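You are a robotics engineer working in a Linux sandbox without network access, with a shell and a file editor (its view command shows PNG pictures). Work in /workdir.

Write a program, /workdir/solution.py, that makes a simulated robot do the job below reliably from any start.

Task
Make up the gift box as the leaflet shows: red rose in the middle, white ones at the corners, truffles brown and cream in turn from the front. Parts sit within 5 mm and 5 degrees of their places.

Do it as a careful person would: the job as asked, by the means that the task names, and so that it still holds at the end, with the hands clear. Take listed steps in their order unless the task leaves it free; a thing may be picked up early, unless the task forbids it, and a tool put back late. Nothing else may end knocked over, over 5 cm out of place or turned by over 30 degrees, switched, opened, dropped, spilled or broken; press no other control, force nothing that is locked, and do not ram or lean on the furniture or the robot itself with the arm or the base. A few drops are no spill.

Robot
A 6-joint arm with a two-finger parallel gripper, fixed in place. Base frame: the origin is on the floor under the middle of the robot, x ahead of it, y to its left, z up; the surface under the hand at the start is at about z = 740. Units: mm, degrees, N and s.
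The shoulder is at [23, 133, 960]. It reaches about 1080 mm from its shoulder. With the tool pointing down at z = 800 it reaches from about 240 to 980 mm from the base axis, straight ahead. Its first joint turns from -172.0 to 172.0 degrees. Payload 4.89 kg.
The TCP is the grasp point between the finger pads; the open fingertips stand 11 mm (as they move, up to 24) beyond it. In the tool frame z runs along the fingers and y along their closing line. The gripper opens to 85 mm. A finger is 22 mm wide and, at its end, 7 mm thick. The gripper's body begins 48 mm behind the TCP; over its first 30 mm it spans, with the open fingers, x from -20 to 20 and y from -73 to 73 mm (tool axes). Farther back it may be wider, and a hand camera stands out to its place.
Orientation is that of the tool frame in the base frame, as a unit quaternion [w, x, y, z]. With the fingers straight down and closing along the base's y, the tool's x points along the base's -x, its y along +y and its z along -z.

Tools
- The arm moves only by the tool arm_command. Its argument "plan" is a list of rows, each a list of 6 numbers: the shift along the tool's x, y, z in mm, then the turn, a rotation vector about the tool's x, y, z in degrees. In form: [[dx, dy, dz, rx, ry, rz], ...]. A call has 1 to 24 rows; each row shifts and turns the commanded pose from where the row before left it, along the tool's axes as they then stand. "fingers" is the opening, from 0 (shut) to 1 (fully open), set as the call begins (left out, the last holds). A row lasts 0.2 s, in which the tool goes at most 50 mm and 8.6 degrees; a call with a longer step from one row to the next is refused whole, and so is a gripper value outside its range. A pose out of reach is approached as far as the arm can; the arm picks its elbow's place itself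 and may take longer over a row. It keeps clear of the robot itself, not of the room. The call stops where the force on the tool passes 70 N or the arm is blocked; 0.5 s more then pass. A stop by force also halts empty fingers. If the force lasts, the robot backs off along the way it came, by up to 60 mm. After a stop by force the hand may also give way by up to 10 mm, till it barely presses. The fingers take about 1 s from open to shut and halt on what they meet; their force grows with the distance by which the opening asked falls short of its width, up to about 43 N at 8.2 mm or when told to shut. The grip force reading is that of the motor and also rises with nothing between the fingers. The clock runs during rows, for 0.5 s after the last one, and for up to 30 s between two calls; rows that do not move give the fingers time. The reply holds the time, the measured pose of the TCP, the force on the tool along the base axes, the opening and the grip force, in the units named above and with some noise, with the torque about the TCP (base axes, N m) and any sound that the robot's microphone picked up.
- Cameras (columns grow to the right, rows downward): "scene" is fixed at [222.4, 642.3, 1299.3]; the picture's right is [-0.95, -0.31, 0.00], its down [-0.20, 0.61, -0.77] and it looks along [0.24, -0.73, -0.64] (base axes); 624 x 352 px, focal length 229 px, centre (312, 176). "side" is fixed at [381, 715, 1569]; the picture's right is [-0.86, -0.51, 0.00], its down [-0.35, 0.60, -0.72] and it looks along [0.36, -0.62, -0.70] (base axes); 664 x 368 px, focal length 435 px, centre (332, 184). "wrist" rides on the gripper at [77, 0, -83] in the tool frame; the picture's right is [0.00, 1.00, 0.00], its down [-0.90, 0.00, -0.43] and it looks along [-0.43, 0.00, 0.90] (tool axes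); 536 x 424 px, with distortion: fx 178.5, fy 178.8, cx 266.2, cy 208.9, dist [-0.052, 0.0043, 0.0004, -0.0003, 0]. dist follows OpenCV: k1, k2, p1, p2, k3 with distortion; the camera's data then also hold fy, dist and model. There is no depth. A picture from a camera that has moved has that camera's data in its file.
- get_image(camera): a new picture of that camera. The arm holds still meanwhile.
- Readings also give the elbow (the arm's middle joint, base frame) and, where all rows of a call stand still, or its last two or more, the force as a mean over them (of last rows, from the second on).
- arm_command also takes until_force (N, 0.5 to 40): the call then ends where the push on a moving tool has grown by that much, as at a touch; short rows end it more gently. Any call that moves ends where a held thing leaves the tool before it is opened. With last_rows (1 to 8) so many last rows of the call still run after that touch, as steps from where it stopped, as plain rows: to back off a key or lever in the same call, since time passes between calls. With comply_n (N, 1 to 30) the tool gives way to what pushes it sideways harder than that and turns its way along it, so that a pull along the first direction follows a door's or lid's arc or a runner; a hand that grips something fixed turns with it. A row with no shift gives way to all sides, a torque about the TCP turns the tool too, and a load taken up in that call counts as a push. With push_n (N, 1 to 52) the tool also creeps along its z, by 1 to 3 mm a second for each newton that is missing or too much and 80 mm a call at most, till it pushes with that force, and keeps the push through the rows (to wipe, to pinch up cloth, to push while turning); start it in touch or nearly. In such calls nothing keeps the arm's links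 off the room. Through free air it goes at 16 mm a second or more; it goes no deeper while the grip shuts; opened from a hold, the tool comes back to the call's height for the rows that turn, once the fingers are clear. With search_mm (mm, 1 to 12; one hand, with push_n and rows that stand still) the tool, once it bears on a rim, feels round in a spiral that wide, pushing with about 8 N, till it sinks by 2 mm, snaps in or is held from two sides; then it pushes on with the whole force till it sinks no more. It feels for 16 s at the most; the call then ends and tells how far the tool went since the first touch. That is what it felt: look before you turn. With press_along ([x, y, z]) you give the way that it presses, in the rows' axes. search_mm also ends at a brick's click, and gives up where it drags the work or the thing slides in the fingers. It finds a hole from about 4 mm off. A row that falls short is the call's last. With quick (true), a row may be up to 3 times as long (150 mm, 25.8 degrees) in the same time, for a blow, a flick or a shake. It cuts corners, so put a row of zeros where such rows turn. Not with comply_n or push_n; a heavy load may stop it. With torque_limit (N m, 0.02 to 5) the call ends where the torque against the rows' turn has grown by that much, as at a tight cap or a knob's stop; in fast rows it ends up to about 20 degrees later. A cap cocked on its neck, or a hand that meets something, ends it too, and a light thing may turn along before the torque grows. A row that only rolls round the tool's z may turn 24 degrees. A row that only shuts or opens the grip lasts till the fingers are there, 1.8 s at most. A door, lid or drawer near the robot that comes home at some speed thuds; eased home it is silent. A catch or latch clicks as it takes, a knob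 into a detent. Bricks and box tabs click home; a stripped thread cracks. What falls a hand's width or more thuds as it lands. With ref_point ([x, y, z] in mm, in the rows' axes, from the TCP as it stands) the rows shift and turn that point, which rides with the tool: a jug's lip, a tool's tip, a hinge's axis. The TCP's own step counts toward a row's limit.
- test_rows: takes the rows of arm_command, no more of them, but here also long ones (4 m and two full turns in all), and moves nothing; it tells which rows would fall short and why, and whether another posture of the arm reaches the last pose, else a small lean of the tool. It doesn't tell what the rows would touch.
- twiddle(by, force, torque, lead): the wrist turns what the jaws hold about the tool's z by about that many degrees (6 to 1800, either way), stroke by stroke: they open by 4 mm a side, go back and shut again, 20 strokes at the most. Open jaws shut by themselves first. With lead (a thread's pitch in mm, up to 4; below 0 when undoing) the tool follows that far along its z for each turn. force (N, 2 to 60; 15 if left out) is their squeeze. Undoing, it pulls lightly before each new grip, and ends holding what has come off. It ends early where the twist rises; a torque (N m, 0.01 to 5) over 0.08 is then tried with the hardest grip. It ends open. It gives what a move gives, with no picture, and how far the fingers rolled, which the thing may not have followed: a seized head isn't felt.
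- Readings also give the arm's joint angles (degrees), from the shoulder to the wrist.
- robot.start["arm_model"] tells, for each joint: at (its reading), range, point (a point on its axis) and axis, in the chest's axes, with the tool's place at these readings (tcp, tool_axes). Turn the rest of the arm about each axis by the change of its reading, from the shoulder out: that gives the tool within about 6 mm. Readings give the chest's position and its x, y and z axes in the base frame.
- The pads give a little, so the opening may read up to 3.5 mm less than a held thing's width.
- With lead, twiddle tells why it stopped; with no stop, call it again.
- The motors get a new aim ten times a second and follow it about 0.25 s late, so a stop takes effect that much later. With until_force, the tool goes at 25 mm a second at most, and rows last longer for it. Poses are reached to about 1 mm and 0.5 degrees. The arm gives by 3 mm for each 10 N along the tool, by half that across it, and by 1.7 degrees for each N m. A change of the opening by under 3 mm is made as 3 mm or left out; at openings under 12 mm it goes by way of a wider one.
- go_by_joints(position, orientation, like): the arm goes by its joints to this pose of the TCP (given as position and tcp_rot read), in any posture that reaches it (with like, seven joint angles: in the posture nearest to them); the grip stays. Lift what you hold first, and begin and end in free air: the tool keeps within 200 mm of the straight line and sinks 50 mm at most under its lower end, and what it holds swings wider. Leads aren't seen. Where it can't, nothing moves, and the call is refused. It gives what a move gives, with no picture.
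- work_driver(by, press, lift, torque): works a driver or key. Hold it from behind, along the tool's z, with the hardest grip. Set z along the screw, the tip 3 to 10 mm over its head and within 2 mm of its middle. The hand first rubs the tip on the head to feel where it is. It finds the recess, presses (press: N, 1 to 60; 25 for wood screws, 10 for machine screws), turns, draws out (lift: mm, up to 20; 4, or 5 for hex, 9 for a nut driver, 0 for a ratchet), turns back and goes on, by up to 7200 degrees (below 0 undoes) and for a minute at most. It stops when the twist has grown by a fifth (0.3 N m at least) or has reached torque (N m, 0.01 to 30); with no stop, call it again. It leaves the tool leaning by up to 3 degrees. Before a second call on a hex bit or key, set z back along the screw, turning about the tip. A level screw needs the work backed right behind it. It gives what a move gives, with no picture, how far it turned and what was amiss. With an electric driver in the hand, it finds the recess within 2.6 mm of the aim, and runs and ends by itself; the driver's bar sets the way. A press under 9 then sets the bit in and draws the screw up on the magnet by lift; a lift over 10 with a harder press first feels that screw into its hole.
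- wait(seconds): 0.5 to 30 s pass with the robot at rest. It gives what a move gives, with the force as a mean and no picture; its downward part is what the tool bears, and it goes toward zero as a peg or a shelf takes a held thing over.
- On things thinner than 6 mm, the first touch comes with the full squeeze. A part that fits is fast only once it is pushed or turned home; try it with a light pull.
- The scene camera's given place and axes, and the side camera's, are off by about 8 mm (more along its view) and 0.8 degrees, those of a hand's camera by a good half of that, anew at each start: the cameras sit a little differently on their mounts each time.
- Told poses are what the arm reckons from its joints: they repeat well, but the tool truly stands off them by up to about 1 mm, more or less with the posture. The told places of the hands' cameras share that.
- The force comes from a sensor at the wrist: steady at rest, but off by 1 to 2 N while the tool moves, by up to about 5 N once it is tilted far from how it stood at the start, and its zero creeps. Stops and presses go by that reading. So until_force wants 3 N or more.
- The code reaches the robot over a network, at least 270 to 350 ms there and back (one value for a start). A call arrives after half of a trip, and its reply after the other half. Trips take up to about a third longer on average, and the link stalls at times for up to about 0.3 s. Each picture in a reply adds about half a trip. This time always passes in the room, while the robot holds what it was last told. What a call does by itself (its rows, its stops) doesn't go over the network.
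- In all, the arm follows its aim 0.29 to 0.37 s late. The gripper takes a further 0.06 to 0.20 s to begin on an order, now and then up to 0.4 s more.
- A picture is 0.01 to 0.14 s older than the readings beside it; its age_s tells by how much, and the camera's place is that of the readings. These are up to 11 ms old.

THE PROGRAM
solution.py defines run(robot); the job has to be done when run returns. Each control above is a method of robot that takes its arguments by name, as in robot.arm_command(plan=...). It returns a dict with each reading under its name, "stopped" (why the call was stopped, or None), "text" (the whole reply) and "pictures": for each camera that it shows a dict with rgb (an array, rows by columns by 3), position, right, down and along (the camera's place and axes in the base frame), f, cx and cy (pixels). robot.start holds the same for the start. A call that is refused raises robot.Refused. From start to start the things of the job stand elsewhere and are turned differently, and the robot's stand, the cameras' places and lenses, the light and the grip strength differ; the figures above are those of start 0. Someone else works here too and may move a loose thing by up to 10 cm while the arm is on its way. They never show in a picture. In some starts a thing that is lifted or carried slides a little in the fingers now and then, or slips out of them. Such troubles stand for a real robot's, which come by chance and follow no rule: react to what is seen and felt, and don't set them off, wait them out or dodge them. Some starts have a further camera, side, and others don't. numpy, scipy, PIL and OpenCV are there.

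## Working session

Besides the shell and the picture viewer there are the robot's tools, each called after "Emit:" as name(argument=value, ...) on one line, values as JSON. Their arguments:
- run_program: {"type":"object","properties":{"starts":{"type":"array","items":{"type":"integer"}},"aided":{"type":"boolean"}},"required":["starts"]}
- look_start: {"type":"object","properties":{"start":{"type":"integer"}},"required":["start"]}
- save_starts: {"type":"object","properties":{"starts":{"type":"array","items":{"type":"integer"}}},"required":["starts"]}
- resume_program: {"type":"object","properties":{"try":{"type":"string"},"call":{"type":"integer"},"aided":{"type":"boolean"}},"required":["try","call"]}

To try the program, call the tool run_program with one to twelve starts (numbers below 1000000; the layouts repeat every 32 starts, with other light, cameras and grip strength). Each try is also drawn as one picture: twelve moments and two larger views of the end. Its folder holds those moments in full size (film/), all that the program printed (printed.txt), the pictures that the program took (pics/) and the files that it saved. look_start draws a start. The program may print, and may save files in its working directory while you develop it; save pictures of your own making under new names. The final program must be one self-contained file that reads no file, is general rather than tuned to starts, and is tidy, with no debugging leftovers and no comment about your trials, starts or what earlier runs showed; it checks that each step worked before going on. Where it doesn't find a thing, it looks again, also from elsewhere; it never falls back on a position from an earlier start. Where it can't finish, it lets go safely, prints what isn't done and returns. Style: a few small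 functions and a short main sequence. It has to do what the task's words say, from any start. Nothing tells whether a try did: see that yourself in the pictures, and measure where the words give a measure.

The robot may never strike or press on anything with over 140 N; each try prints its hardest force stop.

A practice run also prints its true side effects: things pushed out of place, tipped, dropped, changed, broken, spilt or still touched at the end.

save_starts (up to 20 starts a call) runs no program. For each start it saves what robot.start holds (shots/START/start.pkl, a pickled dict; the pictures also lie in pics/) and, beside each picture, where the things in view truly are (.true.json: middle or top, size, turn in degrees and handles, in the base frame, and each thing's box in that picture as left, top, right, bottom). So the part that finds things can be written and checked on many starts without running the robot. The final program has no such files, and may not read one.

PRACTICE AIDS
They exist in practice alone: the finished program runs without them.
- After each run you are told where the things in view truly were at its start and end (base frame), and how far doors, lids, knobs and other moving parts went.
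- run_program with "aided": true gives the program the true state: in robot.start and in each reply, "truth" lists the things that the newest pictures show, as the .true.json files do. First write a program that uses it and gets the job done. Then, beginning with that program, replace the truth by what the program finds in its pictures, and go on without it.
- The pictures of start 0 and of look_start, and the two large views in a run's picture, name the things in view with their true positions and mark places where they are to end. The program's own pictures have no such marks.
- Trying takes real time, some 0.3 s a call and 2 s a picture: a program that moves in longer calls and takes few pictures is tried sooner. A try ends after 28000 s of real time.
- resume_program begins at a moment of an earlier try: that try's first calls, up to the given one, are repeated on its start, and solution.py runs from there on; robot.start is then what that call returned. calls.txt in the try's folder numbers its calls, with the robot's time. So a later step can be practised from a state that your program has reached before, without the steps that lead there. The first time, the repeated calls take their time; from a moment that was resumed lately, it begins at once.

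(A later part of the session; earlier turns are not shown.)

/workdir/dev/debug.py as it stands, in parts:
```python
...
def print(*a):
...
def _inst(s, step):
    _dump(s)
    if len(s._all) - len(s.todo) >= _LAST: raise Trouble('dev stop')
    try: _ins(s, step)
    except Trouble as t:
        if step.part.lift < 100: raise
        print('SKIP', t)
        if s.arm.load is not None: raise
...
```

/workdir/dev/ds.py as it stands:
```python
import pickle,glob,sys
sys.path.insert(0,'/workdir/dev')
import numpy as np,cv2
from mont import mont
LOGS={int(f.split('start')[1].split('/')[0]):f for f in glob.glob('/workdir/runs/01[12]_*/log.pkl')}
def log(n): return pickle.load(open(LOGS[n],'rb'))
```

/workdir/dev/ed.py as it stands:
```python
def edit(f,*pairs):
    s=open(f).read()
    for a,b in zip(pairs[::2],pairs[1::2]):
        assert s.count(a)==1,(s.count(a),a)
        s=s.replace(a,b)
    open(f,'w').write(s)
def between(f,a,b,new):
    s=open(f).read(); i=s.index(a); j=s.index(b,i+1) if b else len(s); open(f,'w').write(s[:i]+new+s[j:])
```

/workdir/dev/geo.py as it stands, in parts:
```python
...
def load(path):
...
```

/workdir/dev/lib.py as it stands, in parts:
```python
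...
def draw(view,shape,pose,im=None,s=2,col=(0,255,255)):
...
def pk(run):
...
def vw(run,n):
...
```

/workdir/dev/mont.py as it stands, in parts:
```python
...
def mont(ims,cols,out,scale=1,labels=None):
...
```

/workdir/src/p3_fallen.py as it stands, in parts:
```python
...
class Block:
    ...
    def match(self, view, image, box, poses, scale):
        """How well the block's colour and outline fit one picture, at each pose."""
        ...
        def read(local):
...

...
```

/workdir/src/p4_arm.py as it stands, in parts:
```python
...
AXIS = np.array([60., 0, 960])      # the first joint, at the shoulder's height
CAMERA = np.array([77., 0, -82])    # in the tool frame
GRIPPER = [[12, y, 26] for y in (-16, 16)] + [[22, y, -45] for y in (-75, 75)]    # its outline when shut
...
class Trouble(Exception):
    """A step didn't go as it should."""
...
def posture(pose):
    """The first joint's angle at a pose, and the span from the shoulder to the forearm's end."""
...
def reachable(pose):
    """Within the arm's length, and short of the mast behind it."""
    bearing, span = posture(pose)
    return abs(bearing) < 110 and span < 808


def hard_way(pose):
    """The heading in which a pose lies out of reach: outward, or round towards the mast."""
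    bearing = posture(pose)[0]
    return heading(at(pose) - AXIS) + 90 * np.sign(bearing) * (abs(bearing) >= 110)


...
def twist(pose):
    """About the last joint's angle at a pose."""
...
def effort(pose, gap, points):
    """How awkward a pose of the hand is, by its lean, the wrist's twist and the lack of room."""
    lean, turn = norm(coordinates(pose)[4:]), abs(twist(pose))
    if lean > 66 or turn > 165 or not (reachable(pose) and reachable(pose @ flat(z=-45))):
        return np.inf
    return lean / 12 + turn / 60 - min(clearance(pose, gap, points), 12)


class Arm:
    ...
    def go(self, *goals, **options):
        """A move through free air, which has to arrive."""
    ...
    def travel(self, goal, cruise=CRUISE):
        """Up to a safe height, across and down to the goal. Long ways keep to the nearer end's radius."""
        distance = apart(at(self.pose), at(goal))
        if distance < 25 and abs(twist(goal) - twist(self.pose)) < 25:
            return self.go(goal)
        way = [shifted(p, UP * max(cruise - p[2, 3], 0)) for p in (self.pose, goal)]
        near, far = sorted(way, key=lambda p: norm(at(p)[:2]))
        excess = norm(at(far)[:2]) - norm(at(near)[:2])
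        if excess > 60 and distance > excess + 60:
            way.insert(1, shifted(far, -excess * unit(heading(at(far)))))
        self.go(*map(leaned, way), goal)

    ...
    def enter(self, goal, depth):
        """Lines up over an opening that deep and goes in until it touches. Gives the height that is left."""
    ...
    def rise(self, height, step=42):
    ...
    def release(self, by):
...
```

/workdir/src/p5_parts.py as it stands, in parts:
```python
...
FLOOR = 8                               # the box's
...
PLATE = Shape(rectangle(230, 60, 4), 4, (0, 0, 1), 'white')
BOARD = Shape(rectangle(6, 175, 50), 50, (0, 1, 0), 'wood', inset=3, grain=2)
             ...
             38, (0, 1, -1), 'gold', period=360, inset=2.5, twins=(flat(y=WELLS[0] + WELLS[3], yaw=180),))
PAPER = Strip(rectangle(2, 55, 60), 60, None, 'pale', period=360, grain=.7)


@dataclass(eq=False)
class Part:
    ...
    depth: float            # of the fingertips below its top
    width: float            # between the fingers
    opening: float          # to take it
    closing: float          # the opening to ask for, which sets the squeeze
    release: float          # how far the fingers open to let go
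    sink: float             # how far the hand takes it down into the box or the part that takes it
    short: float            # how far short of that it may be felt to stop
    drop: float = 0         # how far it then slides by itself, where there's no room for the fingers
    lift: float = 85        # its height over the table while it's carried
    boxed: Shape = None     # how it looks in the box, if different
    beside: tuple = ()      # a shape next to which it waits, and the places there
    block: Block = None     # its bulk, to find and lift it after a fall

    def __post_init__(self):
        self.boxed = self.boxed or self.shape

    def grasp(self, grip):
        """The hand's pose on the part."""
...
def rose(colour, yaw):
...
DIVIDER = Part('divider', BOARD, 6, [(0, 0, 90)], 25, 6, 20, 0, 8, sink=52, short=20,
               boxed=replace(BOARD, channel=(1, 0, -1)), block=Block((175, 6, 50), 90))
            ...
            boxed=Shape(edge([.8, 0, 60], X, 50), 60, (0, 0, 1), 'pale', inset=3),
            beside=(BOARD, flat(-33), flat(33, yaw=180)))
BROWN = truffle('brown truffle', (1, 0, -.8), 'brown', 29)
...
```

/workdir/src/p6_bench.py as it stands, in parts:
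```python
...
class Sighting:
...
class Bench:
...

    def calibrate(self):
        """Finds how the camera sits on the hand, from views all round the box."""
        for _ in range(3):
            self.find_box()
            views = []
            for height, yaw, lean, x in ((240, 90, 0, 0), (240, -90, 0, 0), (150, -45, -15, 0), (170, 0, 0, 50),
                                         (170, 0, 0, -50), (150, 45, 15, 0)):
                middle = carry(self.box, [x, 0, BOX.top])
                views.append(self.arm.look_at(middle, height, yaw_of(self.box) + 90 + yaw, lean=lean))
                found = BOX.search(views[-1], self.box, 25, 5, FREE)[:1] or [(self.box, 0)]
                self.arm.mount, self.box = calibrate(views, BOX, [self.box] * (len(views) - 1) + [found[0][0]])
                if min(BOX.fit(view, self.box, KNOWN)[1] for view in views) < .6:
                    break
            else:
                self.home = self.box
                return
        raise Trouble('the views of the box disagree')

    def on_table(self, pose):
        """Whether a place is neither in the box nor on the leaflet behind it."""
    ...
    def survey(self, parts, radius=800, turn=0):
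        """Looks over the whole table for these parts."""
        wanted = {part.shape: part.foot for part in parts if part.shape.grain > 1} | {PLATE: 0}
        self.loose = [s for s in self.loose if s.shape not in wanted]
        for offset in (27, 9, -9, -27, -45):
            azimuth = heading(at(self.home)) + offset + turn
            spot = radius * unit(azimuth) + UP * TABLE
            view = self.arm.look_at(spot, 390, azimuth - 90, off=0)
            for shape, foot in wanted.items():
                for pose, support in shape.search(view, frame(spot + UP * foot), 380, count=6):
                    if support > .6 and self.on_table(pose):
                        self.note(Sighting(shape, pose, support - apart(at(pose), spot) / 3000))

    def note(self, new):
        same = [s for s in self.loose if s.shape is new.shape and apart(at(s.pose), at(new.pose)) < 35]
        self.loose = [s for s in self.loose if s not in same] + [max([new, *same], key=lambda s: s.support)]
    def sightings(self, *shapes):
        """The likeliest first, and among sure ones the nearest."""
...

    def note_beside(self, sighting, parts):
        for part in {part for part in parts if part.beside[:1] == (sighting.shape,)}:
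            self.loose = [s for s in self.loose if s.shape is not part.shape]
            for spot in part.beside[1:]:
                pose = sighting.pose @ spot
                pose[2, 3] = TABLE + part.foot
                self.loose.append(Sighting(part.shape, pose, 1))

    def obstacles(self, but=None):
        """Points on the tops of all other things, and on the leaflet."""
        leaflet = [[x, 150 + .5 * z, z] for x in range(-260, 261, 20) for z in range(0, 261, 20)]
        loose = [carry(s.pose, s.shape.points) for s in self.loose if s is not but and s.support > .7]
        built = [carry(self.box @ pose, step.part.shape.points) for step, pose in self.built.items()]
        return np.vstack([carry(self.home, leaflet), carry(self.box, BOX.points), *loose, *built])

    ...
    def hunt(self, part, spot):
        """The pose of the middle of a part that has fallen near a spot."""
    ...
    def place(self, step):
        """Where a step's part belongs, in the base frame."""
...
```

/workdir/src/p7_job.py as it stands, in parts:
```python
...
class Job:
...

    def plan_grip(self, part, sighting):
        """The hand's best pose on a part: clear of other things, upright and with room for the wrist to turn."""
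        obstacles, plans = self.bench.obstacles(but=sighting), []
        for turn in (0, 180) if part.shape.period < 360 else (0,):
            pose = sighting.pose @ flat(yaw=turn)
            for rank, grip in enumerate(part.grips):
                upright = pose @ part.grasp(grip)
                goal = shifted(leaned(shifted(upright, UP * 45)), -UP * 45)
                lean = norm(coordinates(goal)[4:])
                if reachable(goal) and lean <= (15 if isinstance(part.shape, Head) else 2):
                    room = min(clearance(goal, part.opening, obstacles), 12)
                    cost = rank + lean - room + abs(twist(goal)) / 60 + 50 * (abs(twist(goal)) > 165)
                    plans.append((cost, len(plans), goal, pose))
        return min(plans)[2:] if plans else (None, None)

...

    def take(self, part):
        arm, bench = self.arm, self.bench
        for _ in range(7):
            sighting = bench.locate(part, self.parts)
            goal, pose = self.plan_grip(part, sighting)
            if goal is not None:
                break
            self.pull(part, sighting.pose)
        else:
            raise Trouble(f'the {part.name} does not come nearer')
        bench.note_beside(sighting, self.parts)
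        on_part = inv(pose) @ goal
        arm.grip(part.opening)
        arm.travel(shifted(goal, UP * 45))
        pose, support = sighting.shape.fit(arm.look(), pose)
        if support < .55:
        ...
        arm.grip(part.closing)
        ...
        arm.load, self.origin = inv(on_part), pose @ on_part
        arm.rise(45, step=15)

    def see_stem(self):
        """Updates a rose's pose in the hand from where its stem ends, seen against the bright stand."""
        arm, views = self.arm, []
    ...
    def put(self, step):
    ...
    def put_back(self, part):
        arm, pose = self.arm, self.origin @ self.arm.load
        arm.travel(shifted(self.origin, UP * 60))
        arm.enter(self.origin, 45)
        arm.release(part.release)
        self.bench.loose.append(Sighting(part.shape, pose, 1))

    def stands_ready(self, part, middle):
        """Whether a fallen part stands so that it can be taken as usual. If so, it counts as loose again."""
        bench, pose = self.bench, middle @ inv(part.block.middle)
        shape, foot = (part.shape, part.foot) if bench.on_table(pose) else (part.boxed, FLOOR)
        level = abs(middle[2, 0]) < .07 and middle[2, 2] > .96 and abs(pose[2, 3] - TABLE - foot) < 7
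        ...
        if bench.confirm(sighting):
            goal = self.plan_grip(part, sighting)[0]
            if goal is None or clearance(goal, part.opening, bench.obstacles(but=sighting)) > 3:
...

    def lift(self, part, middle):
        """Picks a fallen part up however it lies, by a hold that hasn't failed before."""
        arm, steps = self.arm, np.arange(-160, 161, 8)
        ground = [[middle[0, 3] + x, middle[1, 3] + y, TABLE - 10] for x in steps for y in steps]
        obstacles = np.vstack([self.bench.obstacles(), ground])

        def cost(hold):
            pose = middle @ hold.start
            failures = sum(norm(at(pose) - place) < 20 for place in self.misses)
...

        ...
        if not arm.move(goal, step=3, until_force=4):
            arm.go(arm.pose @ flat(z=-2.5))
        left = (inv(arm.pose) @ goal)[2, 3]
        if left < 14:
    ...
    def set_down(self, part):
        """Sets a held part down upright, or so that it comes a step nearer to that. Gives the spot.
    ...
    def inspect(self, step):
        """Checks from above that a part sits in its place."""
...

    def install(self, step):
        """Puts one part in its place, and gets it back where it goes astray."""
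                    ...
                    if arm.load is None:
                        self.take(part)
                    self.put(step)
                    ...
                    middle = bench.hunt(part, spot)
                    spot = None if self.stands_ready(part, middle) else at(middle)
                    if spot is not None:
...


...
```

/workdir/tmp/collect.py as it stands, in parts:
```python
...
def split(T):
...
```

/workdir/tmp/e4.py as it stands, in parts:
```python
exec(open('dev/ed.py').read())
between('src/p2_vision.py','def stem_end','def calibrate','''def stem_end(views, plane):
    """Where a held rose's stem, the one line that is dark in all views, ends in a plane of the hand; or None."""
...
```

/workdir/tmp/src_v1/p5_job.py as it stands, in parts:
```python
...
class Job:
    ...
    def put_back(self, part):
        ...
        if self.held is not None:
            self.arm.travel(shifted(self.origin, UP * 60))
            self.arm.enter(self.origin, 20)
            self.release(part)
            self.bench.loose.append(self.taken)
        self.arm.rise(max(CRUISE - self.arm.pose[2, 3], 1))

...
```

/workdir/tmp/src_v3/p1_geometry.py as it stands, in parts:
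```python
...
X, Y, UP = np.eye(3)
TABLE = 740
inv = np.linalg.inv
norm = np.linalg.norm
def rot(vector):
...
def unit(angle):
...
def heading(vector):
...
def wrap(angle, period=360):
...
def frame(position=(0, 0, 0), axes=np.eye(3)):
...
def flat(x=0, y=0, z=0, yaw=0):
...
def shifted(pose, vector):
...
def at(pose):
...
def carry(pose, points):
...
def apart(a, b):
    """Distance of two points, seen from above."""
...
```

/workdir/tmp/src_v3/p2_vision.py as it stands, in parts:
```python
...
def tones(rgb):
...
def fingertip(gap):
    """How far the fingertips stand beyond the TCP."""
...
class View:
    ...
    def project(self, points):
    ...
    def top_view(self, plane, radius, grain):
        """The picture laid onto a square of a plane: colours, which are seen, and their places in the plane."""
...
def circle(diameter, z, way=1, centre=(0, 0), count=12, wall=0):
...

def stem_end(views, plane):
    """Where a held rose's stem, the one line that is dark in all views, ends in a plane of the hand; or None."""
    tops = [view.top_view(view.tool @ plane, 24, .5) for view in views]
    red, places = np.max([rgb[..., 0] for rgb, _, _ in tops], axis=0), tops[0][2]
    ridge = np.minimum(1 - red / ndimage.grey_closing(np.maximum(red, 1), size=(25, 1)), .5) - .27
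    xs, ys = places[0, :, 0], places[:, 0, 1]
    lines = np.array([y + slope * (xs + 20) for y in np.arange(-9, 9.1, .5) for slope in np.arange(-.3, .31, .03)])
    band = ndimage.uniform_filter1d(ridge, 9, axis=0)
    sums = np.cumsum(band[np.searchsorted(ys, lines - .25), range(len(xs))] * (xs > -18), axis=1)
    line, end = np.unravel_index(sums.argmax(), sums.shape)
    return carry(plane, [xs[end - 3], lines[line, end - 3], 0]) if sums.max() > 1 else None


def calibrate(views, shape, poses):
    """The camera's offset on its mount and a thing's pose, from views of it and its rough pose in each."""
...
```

```bash
cd /workdir && cat > tmp/t2.py <<'EOF'
exec(open('dev/lib.py').read())
ims=[];lab=[]
for run,n in (('029_start85',468),('029_start92',629),('029_start93',628),('029_start104',621)):
    ns=[k for k in pk(run)[1] if k>=n-1][:2]; V=[vw(run,k) for k in ns]; r=V[0][1]; V=[v for v,_ in V]
    plane=flat(z=r['held'][2,3]); print(run,ns,at(r['held']),stem_end(V,plane),r['gap'])
    for v in V:
        u=v.project(at(v.tool@plane)).astype(int); ims.append(draw(v,None,None,s=3)[3*(u[1]-45):3*(u[1]+45),3*(u[0]-44):3*(u[0]+44)]); lab.append(run[-2:])
    tops=[v.top_view(v.tool@plane,24,.5) for v in V]; red=np.max([t[0][...,0] for t in tops],0)
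    ridge=np.minimum(1-red/ndimage.grey_closing(np.maximum(red,1),size=(25,1)),.5)
    ims.append(cv2.resize(np.dstack([(ridge.T[::-1]*500).clip(0,255).astype(np.uint8)]*3),(264,270))); lab.append('%.2f'%ridge.max())
mont(ims,6,'tmp/a.png',1,lab)
EOF
python3 tmp/t2.py
```

```text
029_start85 [468, 470] [ 0.   -0.   87.32] None 33.9
029_start92 [629, 631] [-0.   -0.   87.32] None 33.9
029_start93 [628, 630] [-0.    0.   87.32] None 33.3
029_start104 [621, 623] [-0.    0.   87.32] None 34.4
```

View /workdir/tmp/a.png

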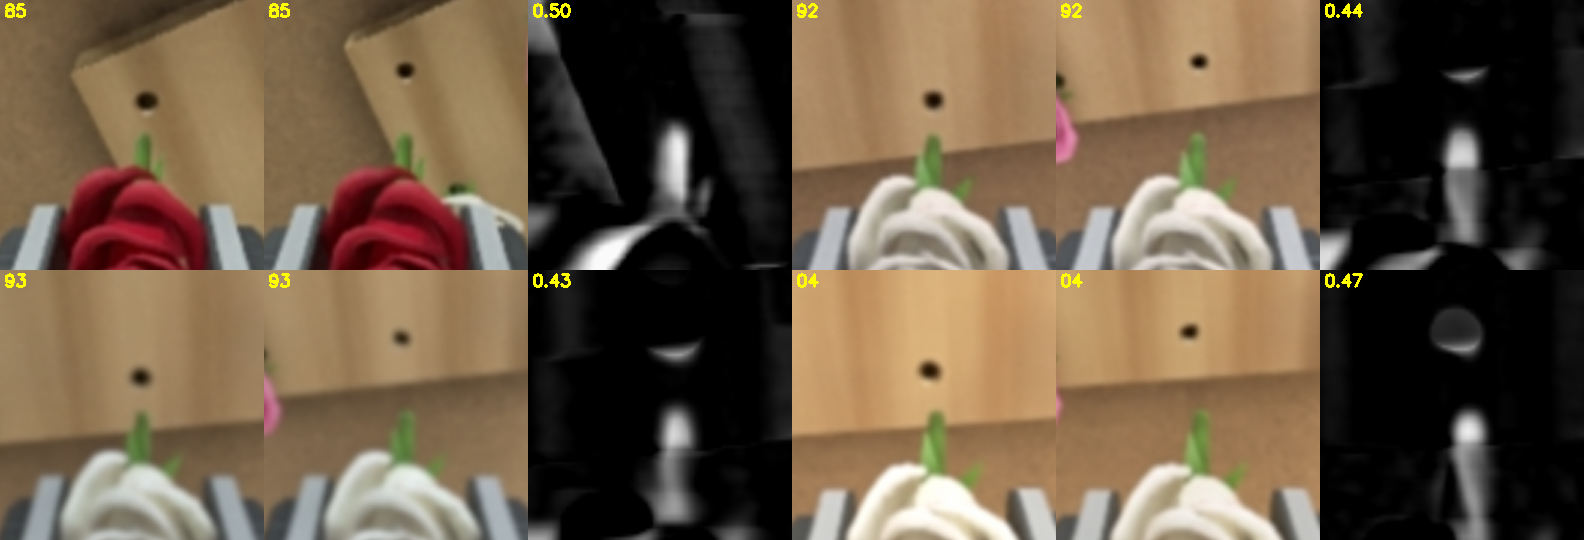

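```bash
cd /workdir && cat > tmp/t2.py <<'EOF'
exec(open('dev/lib.py').read())
import re
def stem2(views, plane):
    tops = [view.top_view(view.tool @ plane, 24, .5) for view in views]
    green, places = np.min([-tones(rgb)[..., 1] for rgb, _, _ in tops], axis=0), tops[0][2]
    ridge = green - ndimage.grey_opening(green, size=(41, 1))
    xs, ys = places[0, :, 0], places[:, 0, 1]
    lines = np.array([y + slope * (xs + 20) for y in np.arange(-9, 9.1, .5) for slope in np.arange(-.3, .31, .03)])
    band = ndimage.uniform_filter1d(ridge, 7, axis=0)[np.searchsorted(ys, lines - .25), range(len(xs))] * (xs > -12)
    sums = np.cumsum(band - .5 * band.max() * (xs > -12), axis=1)
    line, end = np.unravel_index(sums.argmax(), sums.shape)
    return (carry(plane, [xs[end - 3], lines[line, end - 3], 0]) if sums.max() > .5 else None), ridge, sums.max()
import os
if os.path.exists('tmp/stems.pkl'): S=pickle.load(open('tmp/stems.pkl','rb'))
else:
    S=[]
    for d in sorted(glob.glob('runs/018*')+glob.glob('runs/020*')+glob.glob('runs/029*')):
        for m in re.finditer(r'^\[(\d+) \d+s\] (?:  see_stem|PRINT the rose.s stem)',open(d+'/log.txt').read(),re.M):
            ns=[k for k in pk(d[5:])[1] if k<=int(m[1])][-2:]; V=[vw(d[5:],k) for k in ns]; S.append((d[5:],ns,[v for v,_ in V],V[0][1]['held']))
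    pickle.dump(S,open('tmp/stems.pkl','wb'))
R=[];ims=[];lab=[]
for run,ns,V,held in S:
    plane=flat(z=held[2,3]); a=stem_end(V,plane); b,ridge,sm=stem2(V,plane)
    R.append([*(a[:2] if a is not None else [np.nan]*2),*(b[:2] if b is not None else [np.nan]*2),sm])
    if a is not None and (b is None or norm(a-b)>2.2):
        v=V[0]; u=v.project(at(v.tool@plane)).astype(int); im=draw(v,None,None,s=4)
        for p,c in ((a,(255,0,0)),(b,(0,0,255))):
            if p is not None: cv2.circle(im,tuple(((v.project(carry(v.tool,p))+.5)*4).astype(int)),2,c,-1)
        ims.append(im[4*(u[1]-20):4*(u[1]+25),4*(u[0]-20):4*(u[0]+20)]); lab.append(run[-2:]+':%d'%ns[1])
R=np.array(R); print(len(R),np.isnan(R).sum(0),np.nanmean(R,0),np.nanstd(R,0),np.nanmean(R[:,2:4]-R[:,:2],0),np.nanstd(R[:,2:4]-R[:,:2],0),np.sort(R[:,4])[:6])
mont(ims[:30],10,'tmp/a.png',1,lab[:30])
EOF
python3 tmp/t2.py
```

```text
Traceback (most recent call last):
  File "/workdir/tmp/t2.py", line 23, in <module>
    plane=flat(z=held[2,3]); a=stem_end(V,plane); b,ridge,sm=stem2(V,plane)
                 ~~~~^^^^^
TypeError: 'NoneType' object is not subscriptable
```

View /workdir/tmp/a.png

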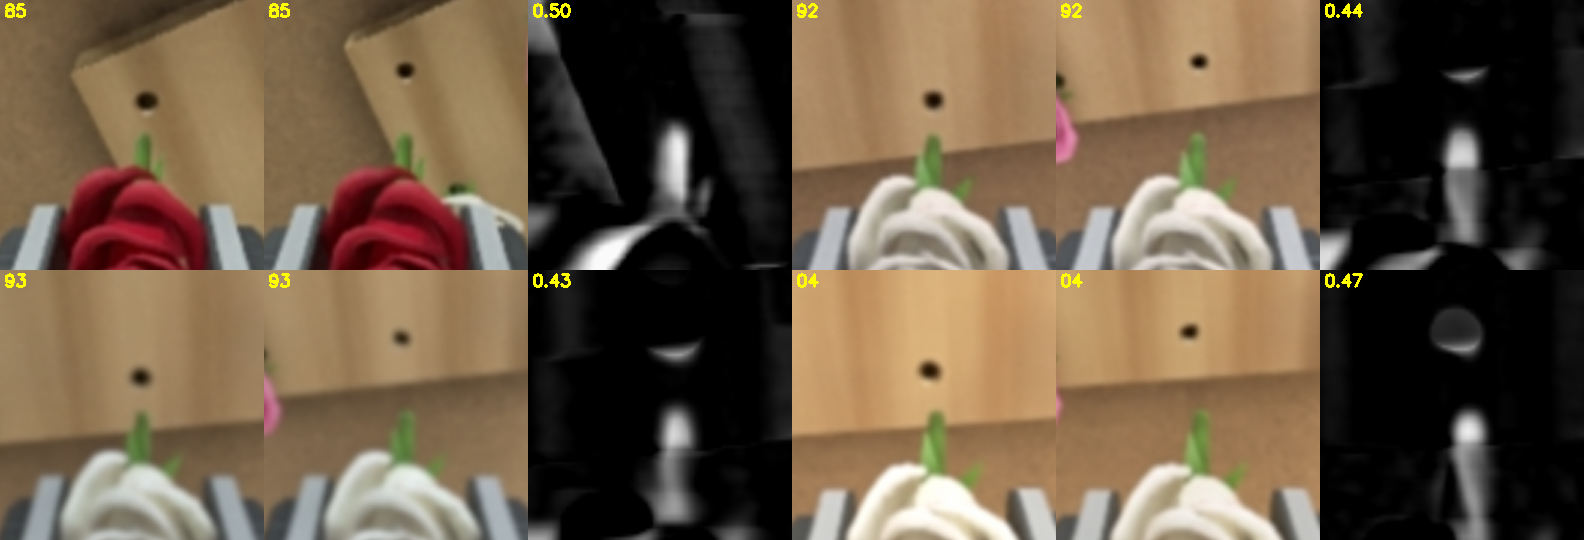

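```bash
cd /workdir && sed -i 's/^for run,ns,V,held in S:/for run,ns,V,held in [s for s in S if s[3] is not None]:/' tmp/t2.py && rm tmp/a.png && python3 tmp/t2.py
```

```text
61 [30 30  2  2  0] [-2.03  0.56 -2.85  1.59  3.22] [1.58 3.71 1.8  3.21 0.96] [-0.21 -0.28] [0.81 0.56] [0.   0.04 1.83 1.89 1.91 1.95]Traceback (most recent call last):
  File "/workdir/tmp/t2.py", line 31, in <module>
    mont(ims[:30],10,'tmp/a.png',1,lab[:30])
    ~~~~^^^^^^^^^^^^^^^^^^^^^^^^^^^^^^^^^^^^
  File "/workdir/dev/mont.py", line 3, in mont
    h=max(i.shape[0] for i in ims); w=max(i.shape[1] for i in ims)
ValueError: max() iterable argument is empty
```

```bash
cd /workdir && sed -i 's/^    if a is not None and (b is None or norm(a-b)>2.2):/    if b is None or len(R)%3==0:/' tmp/t2.py && python3 tmp/t2.py
```

```text
61 [30 30  2  2  0] [-2.03  0.56 -2.85  1.59  3.22] [1.58 3.71 1.8  3.21 0.96] [-0.21 -0.28] [0.81 0.56] [0.   0.04 1.83 1.89 1.91 1.95]
```

View /workdir/tmp/a.png

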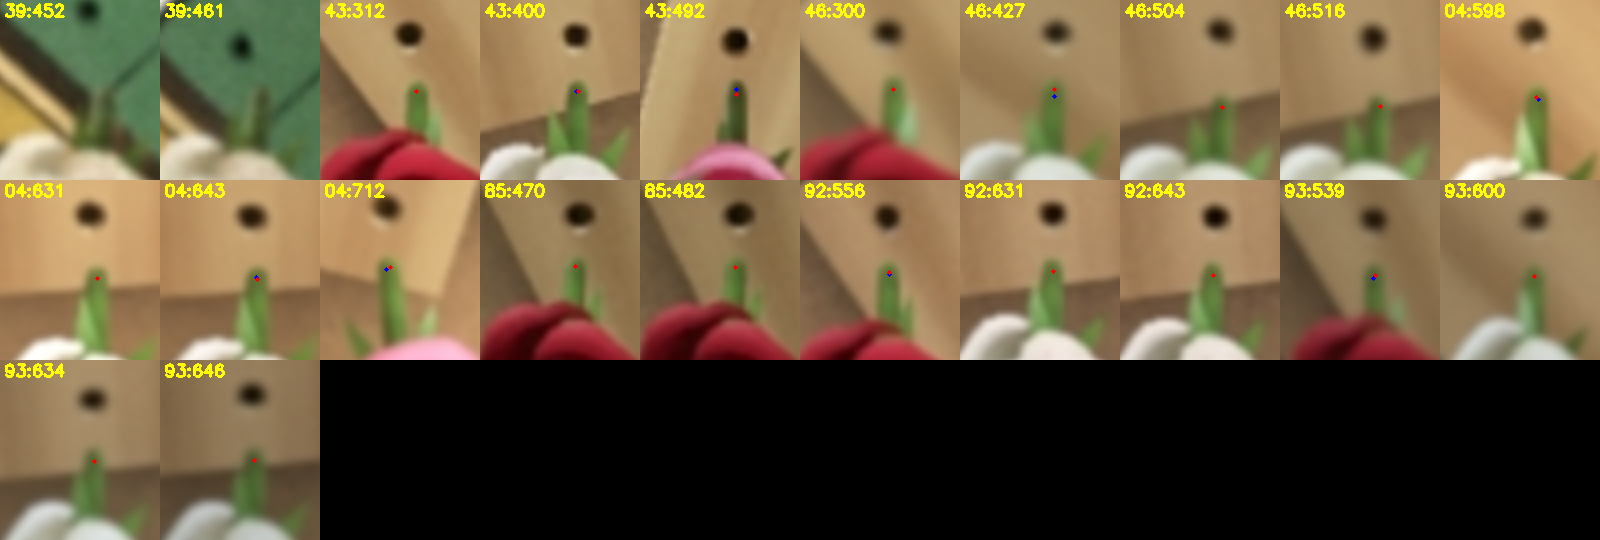

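```bash
cd /workdir && cat > tmp/e.py <<'EOF'
exec(open('dev/ed.py').read())
between('src/p2_vision.py','def stem_end(','def calibrate(','''def stem_end(views, plane):
    """Where a held rose's stem, the one line that is green in all views, ends in a plane of the hand; or None."""
    tops = [view.top_view(view.tool @ plane, 24, .5) for view in views]
    green, places = np.min([-tones(rgb)[..., 1] for rgb, _, _ in tops], axis=0), tops[0][2]
    ridge = ndimage.uniform_filter1d(green - ndimage.grey_opening(green, size=(41, 1)), 7, axis=0)
    xs, ys = places[0, :, 0], places[:, 0, 1]
    lines = np.array([y + slope * (xs + 20) for y in np.arange(-9, 9.1, .5) for slope in np.arange(-.3, .31, .03)])
    along = ridge[np.searchsorted(ys, lines - .25), range(len(xs))] * (xs > -12)
    sums = np.cumsum(along - along.max() / 2 * (xs > -12), axis=1)
    line, end = np.unravel_index(sums.argmax(), sums.shape)
    return carry(plane, [xs[end - 3], lines[line, end - 3], 0]) if sums.max() > .5 else None


''')
edit('src/p4_arm.py','abs(bearing) < 110 and span < 808','abs(bearing) < MAST and span < 808','(abs(bearing) >= 110)','(abs(bearing) >= MAST)',
'''CAMERA = np''','''MAST = 109                          # how far that joint turns before the arm meets its mast
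CAMERA = np''',
'''    if lean > 66 or turn > 165 or not (reachable(pose) and reachable(pose @ flat(z=-45))):
        return np.inf
''','''    if lean > 66 or turn > 165 or not all(reachable(p) and posture(p)[1] > 300 for p in (pose, pose @ flat(z=-45))):
        return np.inf
''',
'-excess * unit(heading(at(far)))','-excess * unit(posture(far)[0])')
edit('src/p5_parts.py','lift: float = 85 ','lift: float = 100','beside=(BOARD, flat(-33), flat(33, yaw=180))','beside=(BOARD, flat(-33))',
'''period=360, grain=.7)
''','''period=360, grain=.7)
HOLDER = [[x, y, 13.5] for x in range(-13, 48, 10) for y in range(-50, 51, 10)]     # its top, from the card in it
''')
between('src/p6_bench.py','    def note_beside','    def obstacles','''    def note_beside(self, sighting, parts):
        """Notes the parts that wait next to a thing, whose x is taken to point away from the robot."""
        base = sighting.pose @ flat(yaw=180 * (sighting.pose[:3, 0] @ at(sighting.pose) < 0))
        for part in {part for part in parts if part.beside[:1] == (sighting.shape,)}:
            self.loose = [s for s in self.loose if s.shape is not part.shape]
            for spot in part.beside[1:]:
                pose = base @ spot
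                pose[2, 3] = TABLE + part.foot
                self.loose.append(Sighting(part.shape, pose, 1))

''')
edit('src/p6_bench.py','''        built = [carry(self.box @ pose''','''        loose += [carry(s.pose, HOLDER) for s in self.sightings(PAPER)]
        built = [carry(self.box @ pose''')
edit('src/p7_job.py','''    def plan_grip(self, part, sighting):
        """The hand's best pose on a part: clear of other things, upright and with room for the wrist to turn."""
        obstacles, plans = self.bench.obstacles(but=sighting), []
''','''    def plan_grip(self, step, sighting):
        """The hand's best pose on a part: clear of other things, upright and with little left to turn."""
        part, obstacles, plans = step.part, self.bench.obstacles(but=sighting), []
''',
'''                    cost = rank + lean - room + abs(twist(goal)) / 60 + 50 * (abs(twist(goal)) > 165)
''','''                    turning = abs(twist(goal) - twist(self.bench.place(step) @ part.grasp(grip)))
                    cost = rank + lean - room + turning / 60 + 50 * (abs(twist(goal)) > 165)
''',
'''    def take(self, part):
        arm, bench = self.arm, self.bench
''','''    def take(self, step):
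        arm, bench, part = self.arm, self.bench, step.part
''','goal, pose = self.plan_grip(part, sighting)','goal, pose = self.plan_grip(step, sighting)',
'''        arm.rise(45, step=15)

    def see_stem''','''        arm.rise(45, step=15)
        arm.rise(part.lift - 45 - part.foot)

    def see_stem''',
'''    def stands_ready(self, part, middle):''','''    def stands_ready(self, step, middle):''',
'''        bench, pose = self.bench, middle @ inv(part.block.middle)
''','''        bench, part, pose = self.bench, step.part, middle @ inv(step.part.block.middle)
''','goal = self.plan_grip(part, sighting)[0]','goal = self.plan_grip(step, sighting)[0]',
'self.stands_ready(part, middle)','self.stands_ready(step, middle)','self.take(part)','self.take(step)',
'''        arm, steps = self.arm, np.arange(-160, 161, 8)
        ground = [[middle[0, 3] + x, middle[1, 3] + y, TABLE - 10] for x in steps for y in steps]
        obstacles = np.vstack([self.bench.obstacles(), ground])
''','''        arm, steps = self.arm, np.arange(-160, 161, 8)
        if part is DIVIDER and abs(middle[2, 2]) < .2:      # a board that seems nearly flat is pinched as if it were
            middle = middle @ frame(axes=rot(X * np.degrees(np.arctan(middle[2, 2] / middle[2, 1]))))
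        ground = flat(*at(middle)[:2], TABLE - 10 + FLOOR * (not self.bench.on_table(middle)))
        obstacles = np.vstack([self.bench.obstacles(), carry(ground, list(product(steps, steps, [0])))])
''','''            arm.go(arm.pose @ flat(z=-2.5))
''','''            arm.go(arm.pose @ flat(z=min(fingertip(hold.opening) - fingertip(hold.width) + 1.5, -1)))
''')
EOF
python3 tmp/e.py; sed -i 's/if step.part.lift < 100: raise/if step.part.block: raise/' dev/debug.py; grep -n "rise(part.lift" src/p7_job.py; sed -n '/def see_stem/,/def hover/p' src/p7_job.py | head -8;  grep -h 'INSTALL\|PRINT' runs/029_start104/log.txt | cut -c1-44 | tr '\n' ' ' | cut -c1-1100; grep -B7 'no longer' runs/029_start104/log.txt | cut -c1-150
```

```text
79:        arm.rise(part.lift - 45 - part.foot)
    def see_stem(self):
        """Updates a rose's pose in the hand from where its stem ends, seen against the bright stand."""
        arm, views = self.arm, []
        for height in (70, 125):
            arm.travel(leaned(shifted(self.origin, UP * height)))
            views.append(arm.look())
        tip = stem_end(views, flat(z=arm.load[2, 3]))
        if tip is None:
[29 74s] INSTALL divider [42 111s] PRINT inj d 0.88 [107 250s] INSTALL liner [112 259s] PRINT the liner is no longer ther [127 288s] PRINT inj l 0.57 [172 397s] INSTALL foam bar [191 437s] INSTALL foam bar [203 467s] PRINT inj f 0.72 [262 607s] INSTALL foam bar [295 681s] PRINT inj f 0.70 [352 819s] INSTALL insert [367 850s] PRINT inj i 0.71 [402 935s] INSTALL brown truffle [423 984s] INSTALL cream truffle [447 1033s] INSTALL brown truffle [471 1084s] INSTALL cream truffle [494 1133s] INSTALL card [530 1206s] INSTALL red rose [555 1257s] INSTALL white rose [582 1306s] INSTALL white rose [608 1355s] INSTALL white rose [623 1381s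] PRINT the rose's stem is not in  [627 1385s] PRINT the rose's stem is not in  [631 1389s] PRINT the rose's stem is not in  [635 1393s] PRINT the rose's stem is not in  [639 1397s] PRINT the rose's stem is not in  [651 1423s] PRINT SKIP the white rose does n [651 1423s] INSTALL white rose [673 1466s] INSTALL pink rose [699 1514s] INSTALL pink rose [723 1564s] INSTALL pink rose [751 1615s] INSTALL pink rose [777 1665s] PRINT The gift box is made up. 
[107 250s]     fit wood by (-0.1 -0.4 0.0 y0.1) 1.00
[107 250s]   see_built v divider [4. 4. 0. 0. 0. 4.] -> True (55.9 -0.4 8.0 y0.1)
[107 250s] INSTALL liner
[109 254s]     search black [[(295.9 -623.3 740.0 y63.8) 0.99] [(291.9 -625.2 740.0 y153.8) 0.52] [(328.9 -556.9 740.0 y-116.6) 0.18]]
[109 254s]   plan_grip liner black(295.9 -623.3 740.0 y63.8)1.00 -> [(259.4 -697.4 783.3 y153.8) (295.9 -623.3 740.0 y-116.2)] 
[110 256s]    grip 20.0 -> 19.9 f0.1 F[0.4, 0.3, 0.0]
[112 259s]     fit black by (0.0 -0.0 0.0 y0.0) 0.00
[112 259s] PRINT the liner is no longer there
```

```bash
cd /workdir && python3 - <<'EOF'
exec(open('dev/ed.py').read())
edit('src/p7_job.py','''        arm.rise(45, step=15)
        arm.rise(part.lift - 45 - part.foot)
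''','''        arm.rise(part.lift - part.foot if part.block else 45, step=15)
''')
exec(open('dev/lib.py').read())
d,P=pk('029_start104')
for n in (109,112,114): print(n,[(t['centre'],t['yaw']) for t in P[n]['truth'] if 'liner' in t['name']])
EOF
for s in 104 85 93 92; do echo == $s; grep -h 'hunt\|PRINT.*missed\|slipped' runs/029_start$s/log.txt | sed 's/\[[^]]*\] -> / /; s/\[[0-9]* [0-9]*s\] *//' | cut -c1-135 | python3 -c "
import sys,re,numpy as np
for l in sys.stdin:
    m=re.match(r'hunt (\w+).*?\(([-\d.]+) ([-\d.]+) ([-\d.]+) y[-\d.]+(?: t([\d.]+))?\) (.*)',l)
    if not m: print(l.strip()[10:24],end='; '); continue
    p=np.array([float(m[i]) for i in (2,3,4)]); T=[(np.array(list(map(float,a.split(',')))),int(b)) for a,b in re.findall(r'\(\[([^]]*)\], (\d+)\)',m[6])]
    t=min(T,key=lambda t:np.linalg.norm(t[0]-p)) if T else (p,-1); print(m[1][0],'z%d'%(p[2]-740),'e%.0f'%np.linalg.norm(t[0]-p-[0,0,6*(m[1]=='insert')]),'t%.0f/%d'%(float(m[5] or 0),t[1]),end='; ')
print()"; done
```

```text
109 [([296.0, -624.0, 758.0], -116.0)]
112 [([239.0, -698.0, 758.0], -116.0)]
114 [([239.0, -698.0, 758.0], -116.0)]
== 104
d z59 e1 t19/19; d z33 e1 t1/0; l z18 e1 t0/0; f z79 e2 t2/3; f z22 e1 t0/0; f z80 e1 t1/2; f z22 e1 t0/0; i z19 e2 t1/0; 
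== 85
d z37 e2 t82/96; grip missed th; d z27 e2 t34/143; d z33 e1 t2/180; l z77 e1 t0/0; l z18 e2 t0/0; f z49 e4 t17/12; part slipped o; f z22 e2 t0/0; 
== 93
d z40 e2 t65/67; d z63 e3 t86/90; d z32 e3 t3/0; part slipped o; d z31 e3 t3/0; l z18 e2 t0/0; f z79 e3 t0/2; f z22 e2 t0/0; i z23 e6 t6/0; 
== 92
d z41 e3 t78/82; d z63 e1 t86/90; d z30 e2 t5/0; l z58 e2 t20/21; l z18 e2 t0/0; f z58 e3 t25/25; f z22 e2 t0/0; f z80 e2 t2/0; f z22 e2 t0/0; 
```

```bash
cd /workdir && cat > dev/final.py <<'EOF'
exec(open('dev/lib.py').read())
# final.py runs... : the last aided truth, in the box's frame
for run in sys.argv[1:]:
  for d in sorted(glob.glob(f'runs/{run}*')):
    P=pk(d[5:])[1]; T=P[max(P)]['truth']; b=[t for t in T if 'gift box' in t['name']][0]; B=inv(flat(*b['centre'][:2],740,b['yaw']))
    out=[]
    for t in T:
        p=carry(B,t['centre']); n=t['name'].split()[-1]
        if n=='box': continue
        if n=='rose':
            g=np.array([-38.3,0])+56*np.round((p[:2]-[-38.3,0])/56); out.append('r%+.0f%+.0f z%d t%d'%(*(p[:2]-g),p[2],t['tilt']))
        else: out.append('%s%.0f,%.0f z%d y%.0f t%d'%(n[0].upper(),*p,wrap(t['yaw']-b['yaw'],180),t['tilt']))
    print(d[-3:],' '.join(out))
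EOF
python3 dev/final.py 029_start104 020_start43
```

```text
104 D56,0 z33 y1 t0 L-39,-0 z26 y0 t0 B-39,-56 z34 y0 t0 B-39,56 z34 y0 t0 B-39,-0 z34 y0 t0 r+1-0 z61 t3 r-0-2 z61 t0 r+0+1 z61 t3 r-2-2 z61 t1 r+1-1 z61 t2 r-1-2 z61 t0 r+0+0 z61 t3 r+1-0 z61 t0 r+1-1 z61 t2 I95,0 z33 y0 t0
t43 D57,0 z33 y0 t0 L-39,0 z26 y-1 t0 B-39,-54 z34 y0 t0 B-38,57 z34 y-1 t0 B-39,2 z34 y-1 t0 r+0+2 z61 t1 r-1+1 z61 t0 r-1+2 z61 t2 r-1-1 z61 t0 r-2+0 z61 t2 r+0+2 z61 t2 r+0+2 z61 t3 r+2+3 z61 t1 r+1+1 z61 t1 I96,0 z33 y-1 t0
```

View /workdir/runs/029_start104/film.png

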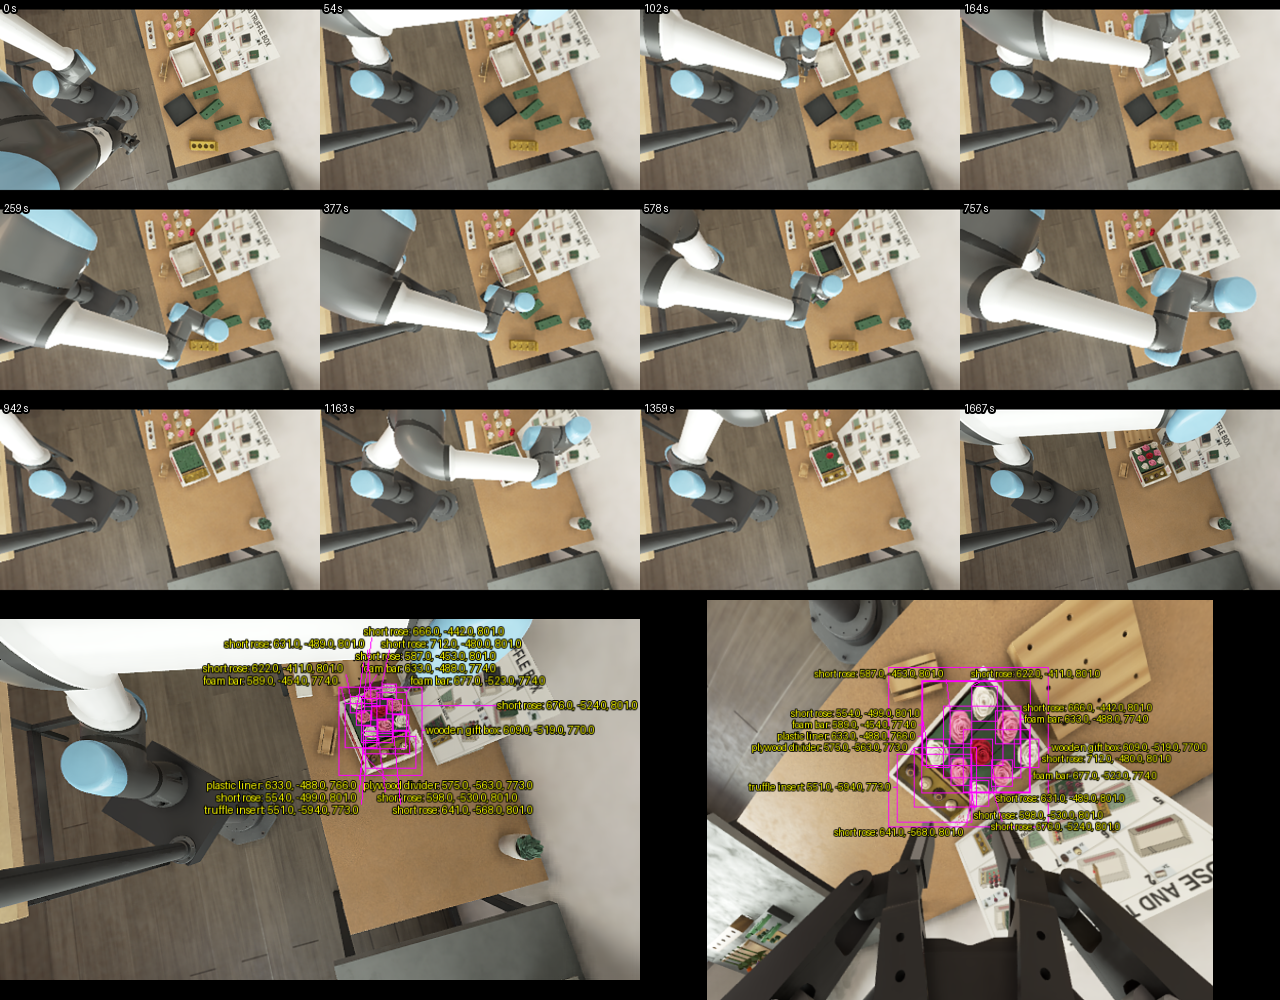

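```bash
cd /workdir && grep -h -A1 'left the tool' runs/02[0379]*/log.txt runs/018*/log.txt | grep -v '^--' | awk '/left the tool/{getline n; print (n ~ /slipped/ ? "slip" : "other: " substr(n,1,60))}' | sort | uniq -c; cat > tmp/e.py <<'EOF'
exec(open('dev/ed.py').read())
between('src/p7_job.py','    def install(',None,'''    def retrieve(self, step, spot):
        """Finds a large part that has gone astray. Gives None if it stands ready, else lifts it and gives its spot."""
        middle = self.bench.hunt(step.part, spot)
        if self.stands_ready(step, middle):
            return None
        self.lift(step.part, middle)
        return at(middle)

    def install(self, step):
        """Puts one part in its place, and gets it back where it goes astray. Tells whether it's seen to sit there."""
        arm, part, spot, placed = self.arm, step.part, None, False
        for _ in range(24 if part.block else 8):
            try:
                if arm.load is not None and part.block:
                    spot = self.set_down(part)
                elif spot is None:
                    if arm.load is None:
                        self.take(step)
                    self.put(step)
                    spot, placed = at(self.bench.place(step)), True
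                elif apart(spot, at(self.bench.place(step))) < 25 and self.inspect(step):
                    return True
                elif part.block:
                    spot = self.retrieve(step, spot)
                elif placed:
                    return False
                else:
                    spot = None
            except Trouble as trouble:
                print(f'{part.name}: {trouble}')
                spot = getattr(trouble, 'spot', spot)
        raise Trouble(f'the {part.name} could not be put in its place')

    def let_go(self):
        """Puts down whatever the hand still holds, and takes the hand clear."""
        try:
            if self.arm.load is not None:
                part = self.todo[0].part
                self.set_down(part) if part.block else self.put_back(part)
            self.arm.rise(100)
        except Trouble as trouble:
            print(f'While letting go, {trouble}.')


def run(robot):
    job, unsure = Job(robot), []
    try:
        job.bench.calibrate()
        job.bench.survey(job.parts)
        while job.todo:
            if not job.install(job.todo[0]):
                unsure.append(job.todo[0].part.name)
            job.todo.pop(0)
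    except (Trouble, robot.Refused) as trouble:
        print(f'Stopped, because {trouble}. Not done:', ', '.join(part.name for part in job.parts))
    job.let_go()
    if unsure:
        print('Put in, but not seen to sit right:', ', '.join(unsure))
    elif not job.todo:
        print('The gift box is made up.')
''')
edit('src/p7_job.py','''        arm, pose = self.arm, self.origin @ self.arm.load
        arm.travel(shifted(self.origin, UP * 60))
        arm.enter(self.origin, 45)
        arm.release(part.release)
        self.bench.loose.append(Sighting(part.shape, pose, 1))
''','''        self.arm.travel(shifted(self.origin, UP * 60))
        self.arm.enter(self.origin, 45)
        self.arm.release(part.release)
''')
edit('src/p6_bench.py','''apart(at(pose), spot) / 3000))
''','''apart(at(pose), spot) / 3000))
        for plate in self.sightings(PLATE)[:1]:
            self.note_beside(plate, parts)
''')
EOF
python3 tmp/e.py; sed -n '/def survey/,/def sightings/p' src/p6_bench.py; grep -n 'grain' src/p5_parts.py | cut -c1-60
```

```text
      1 other: [157 347s]    grip 34.0 -> 35.6 f3.6 F[0.1, -0.3, 0.7]
      1 other: [217 455s] TAKEN white rose
      1 other: [240 565s]    grip 40.0 -> 39.5 f0.1 F[-0.7, 0.5, 0.1]
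      1 other: [364 731s] PRINT the arm fell short of its goal
      1 other: [515 1071s]    grip 34.0 -> 35.2 f0.9 F[0.1, 0.2, 1.1]
      1 other: [57 139s]    grip 40.0 -> 41.1 f0.0 F[-1.1, 0.0, 0.8]
      9 slip
    def survey(self, parts, radius=800, turn=0):
        """Looks over the whole table for these parts."""
        wanted = {part.shape: part.foot for part in parts if part.shape.grain > 1} | {PLATE: 0}
        self.loose = [s for s in self.loose if s.shape not in wanted]
        for offset in (27, 9, -9, -27, -45):
            azimuth = heading(at(self.home)) + offset + turn
            spot = radius * unit(azimuth) + UP * TABLE
            view = self.arm.look_at(spot, 390, azimuth - 90, off=0)
            for shape, foot in wanted.items():
                for pose, support in shape.search(view, frame(spot + UP * foot), 380, count=6):
                    if support > .6 and self.on_table(pose):
                        self.note(Sighting(shape, pose, support - apart(at(pose), spot) / 3000))
        for plate in self.sightings(PLATE)[:1]:
            self.note_beside(plate, parts)

    def note(self, new):
        same = [s for s in self.loose if s.shape is new.shape and apart(at(s.pose), at(new.pose)) < 35]
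        self.loose = [s for s in self.loose if s not in same] + [max([new, *same], key=lambda s: s.support)]

    def sightings(self, *shapes):
11:BOARD = Shape(rectangle(6, 175, 50), 50, (0, 1, 0), 'wood
21:PAPER = Strip(rectangle(2, 55, 60), 60, None, 'pale', per
58:    ring = Shape(circle(14.6, 30) + circle(9.6, 30, -1), 
64:    head = Head(circle(50, 92, wall=25), 92, None, colour
```

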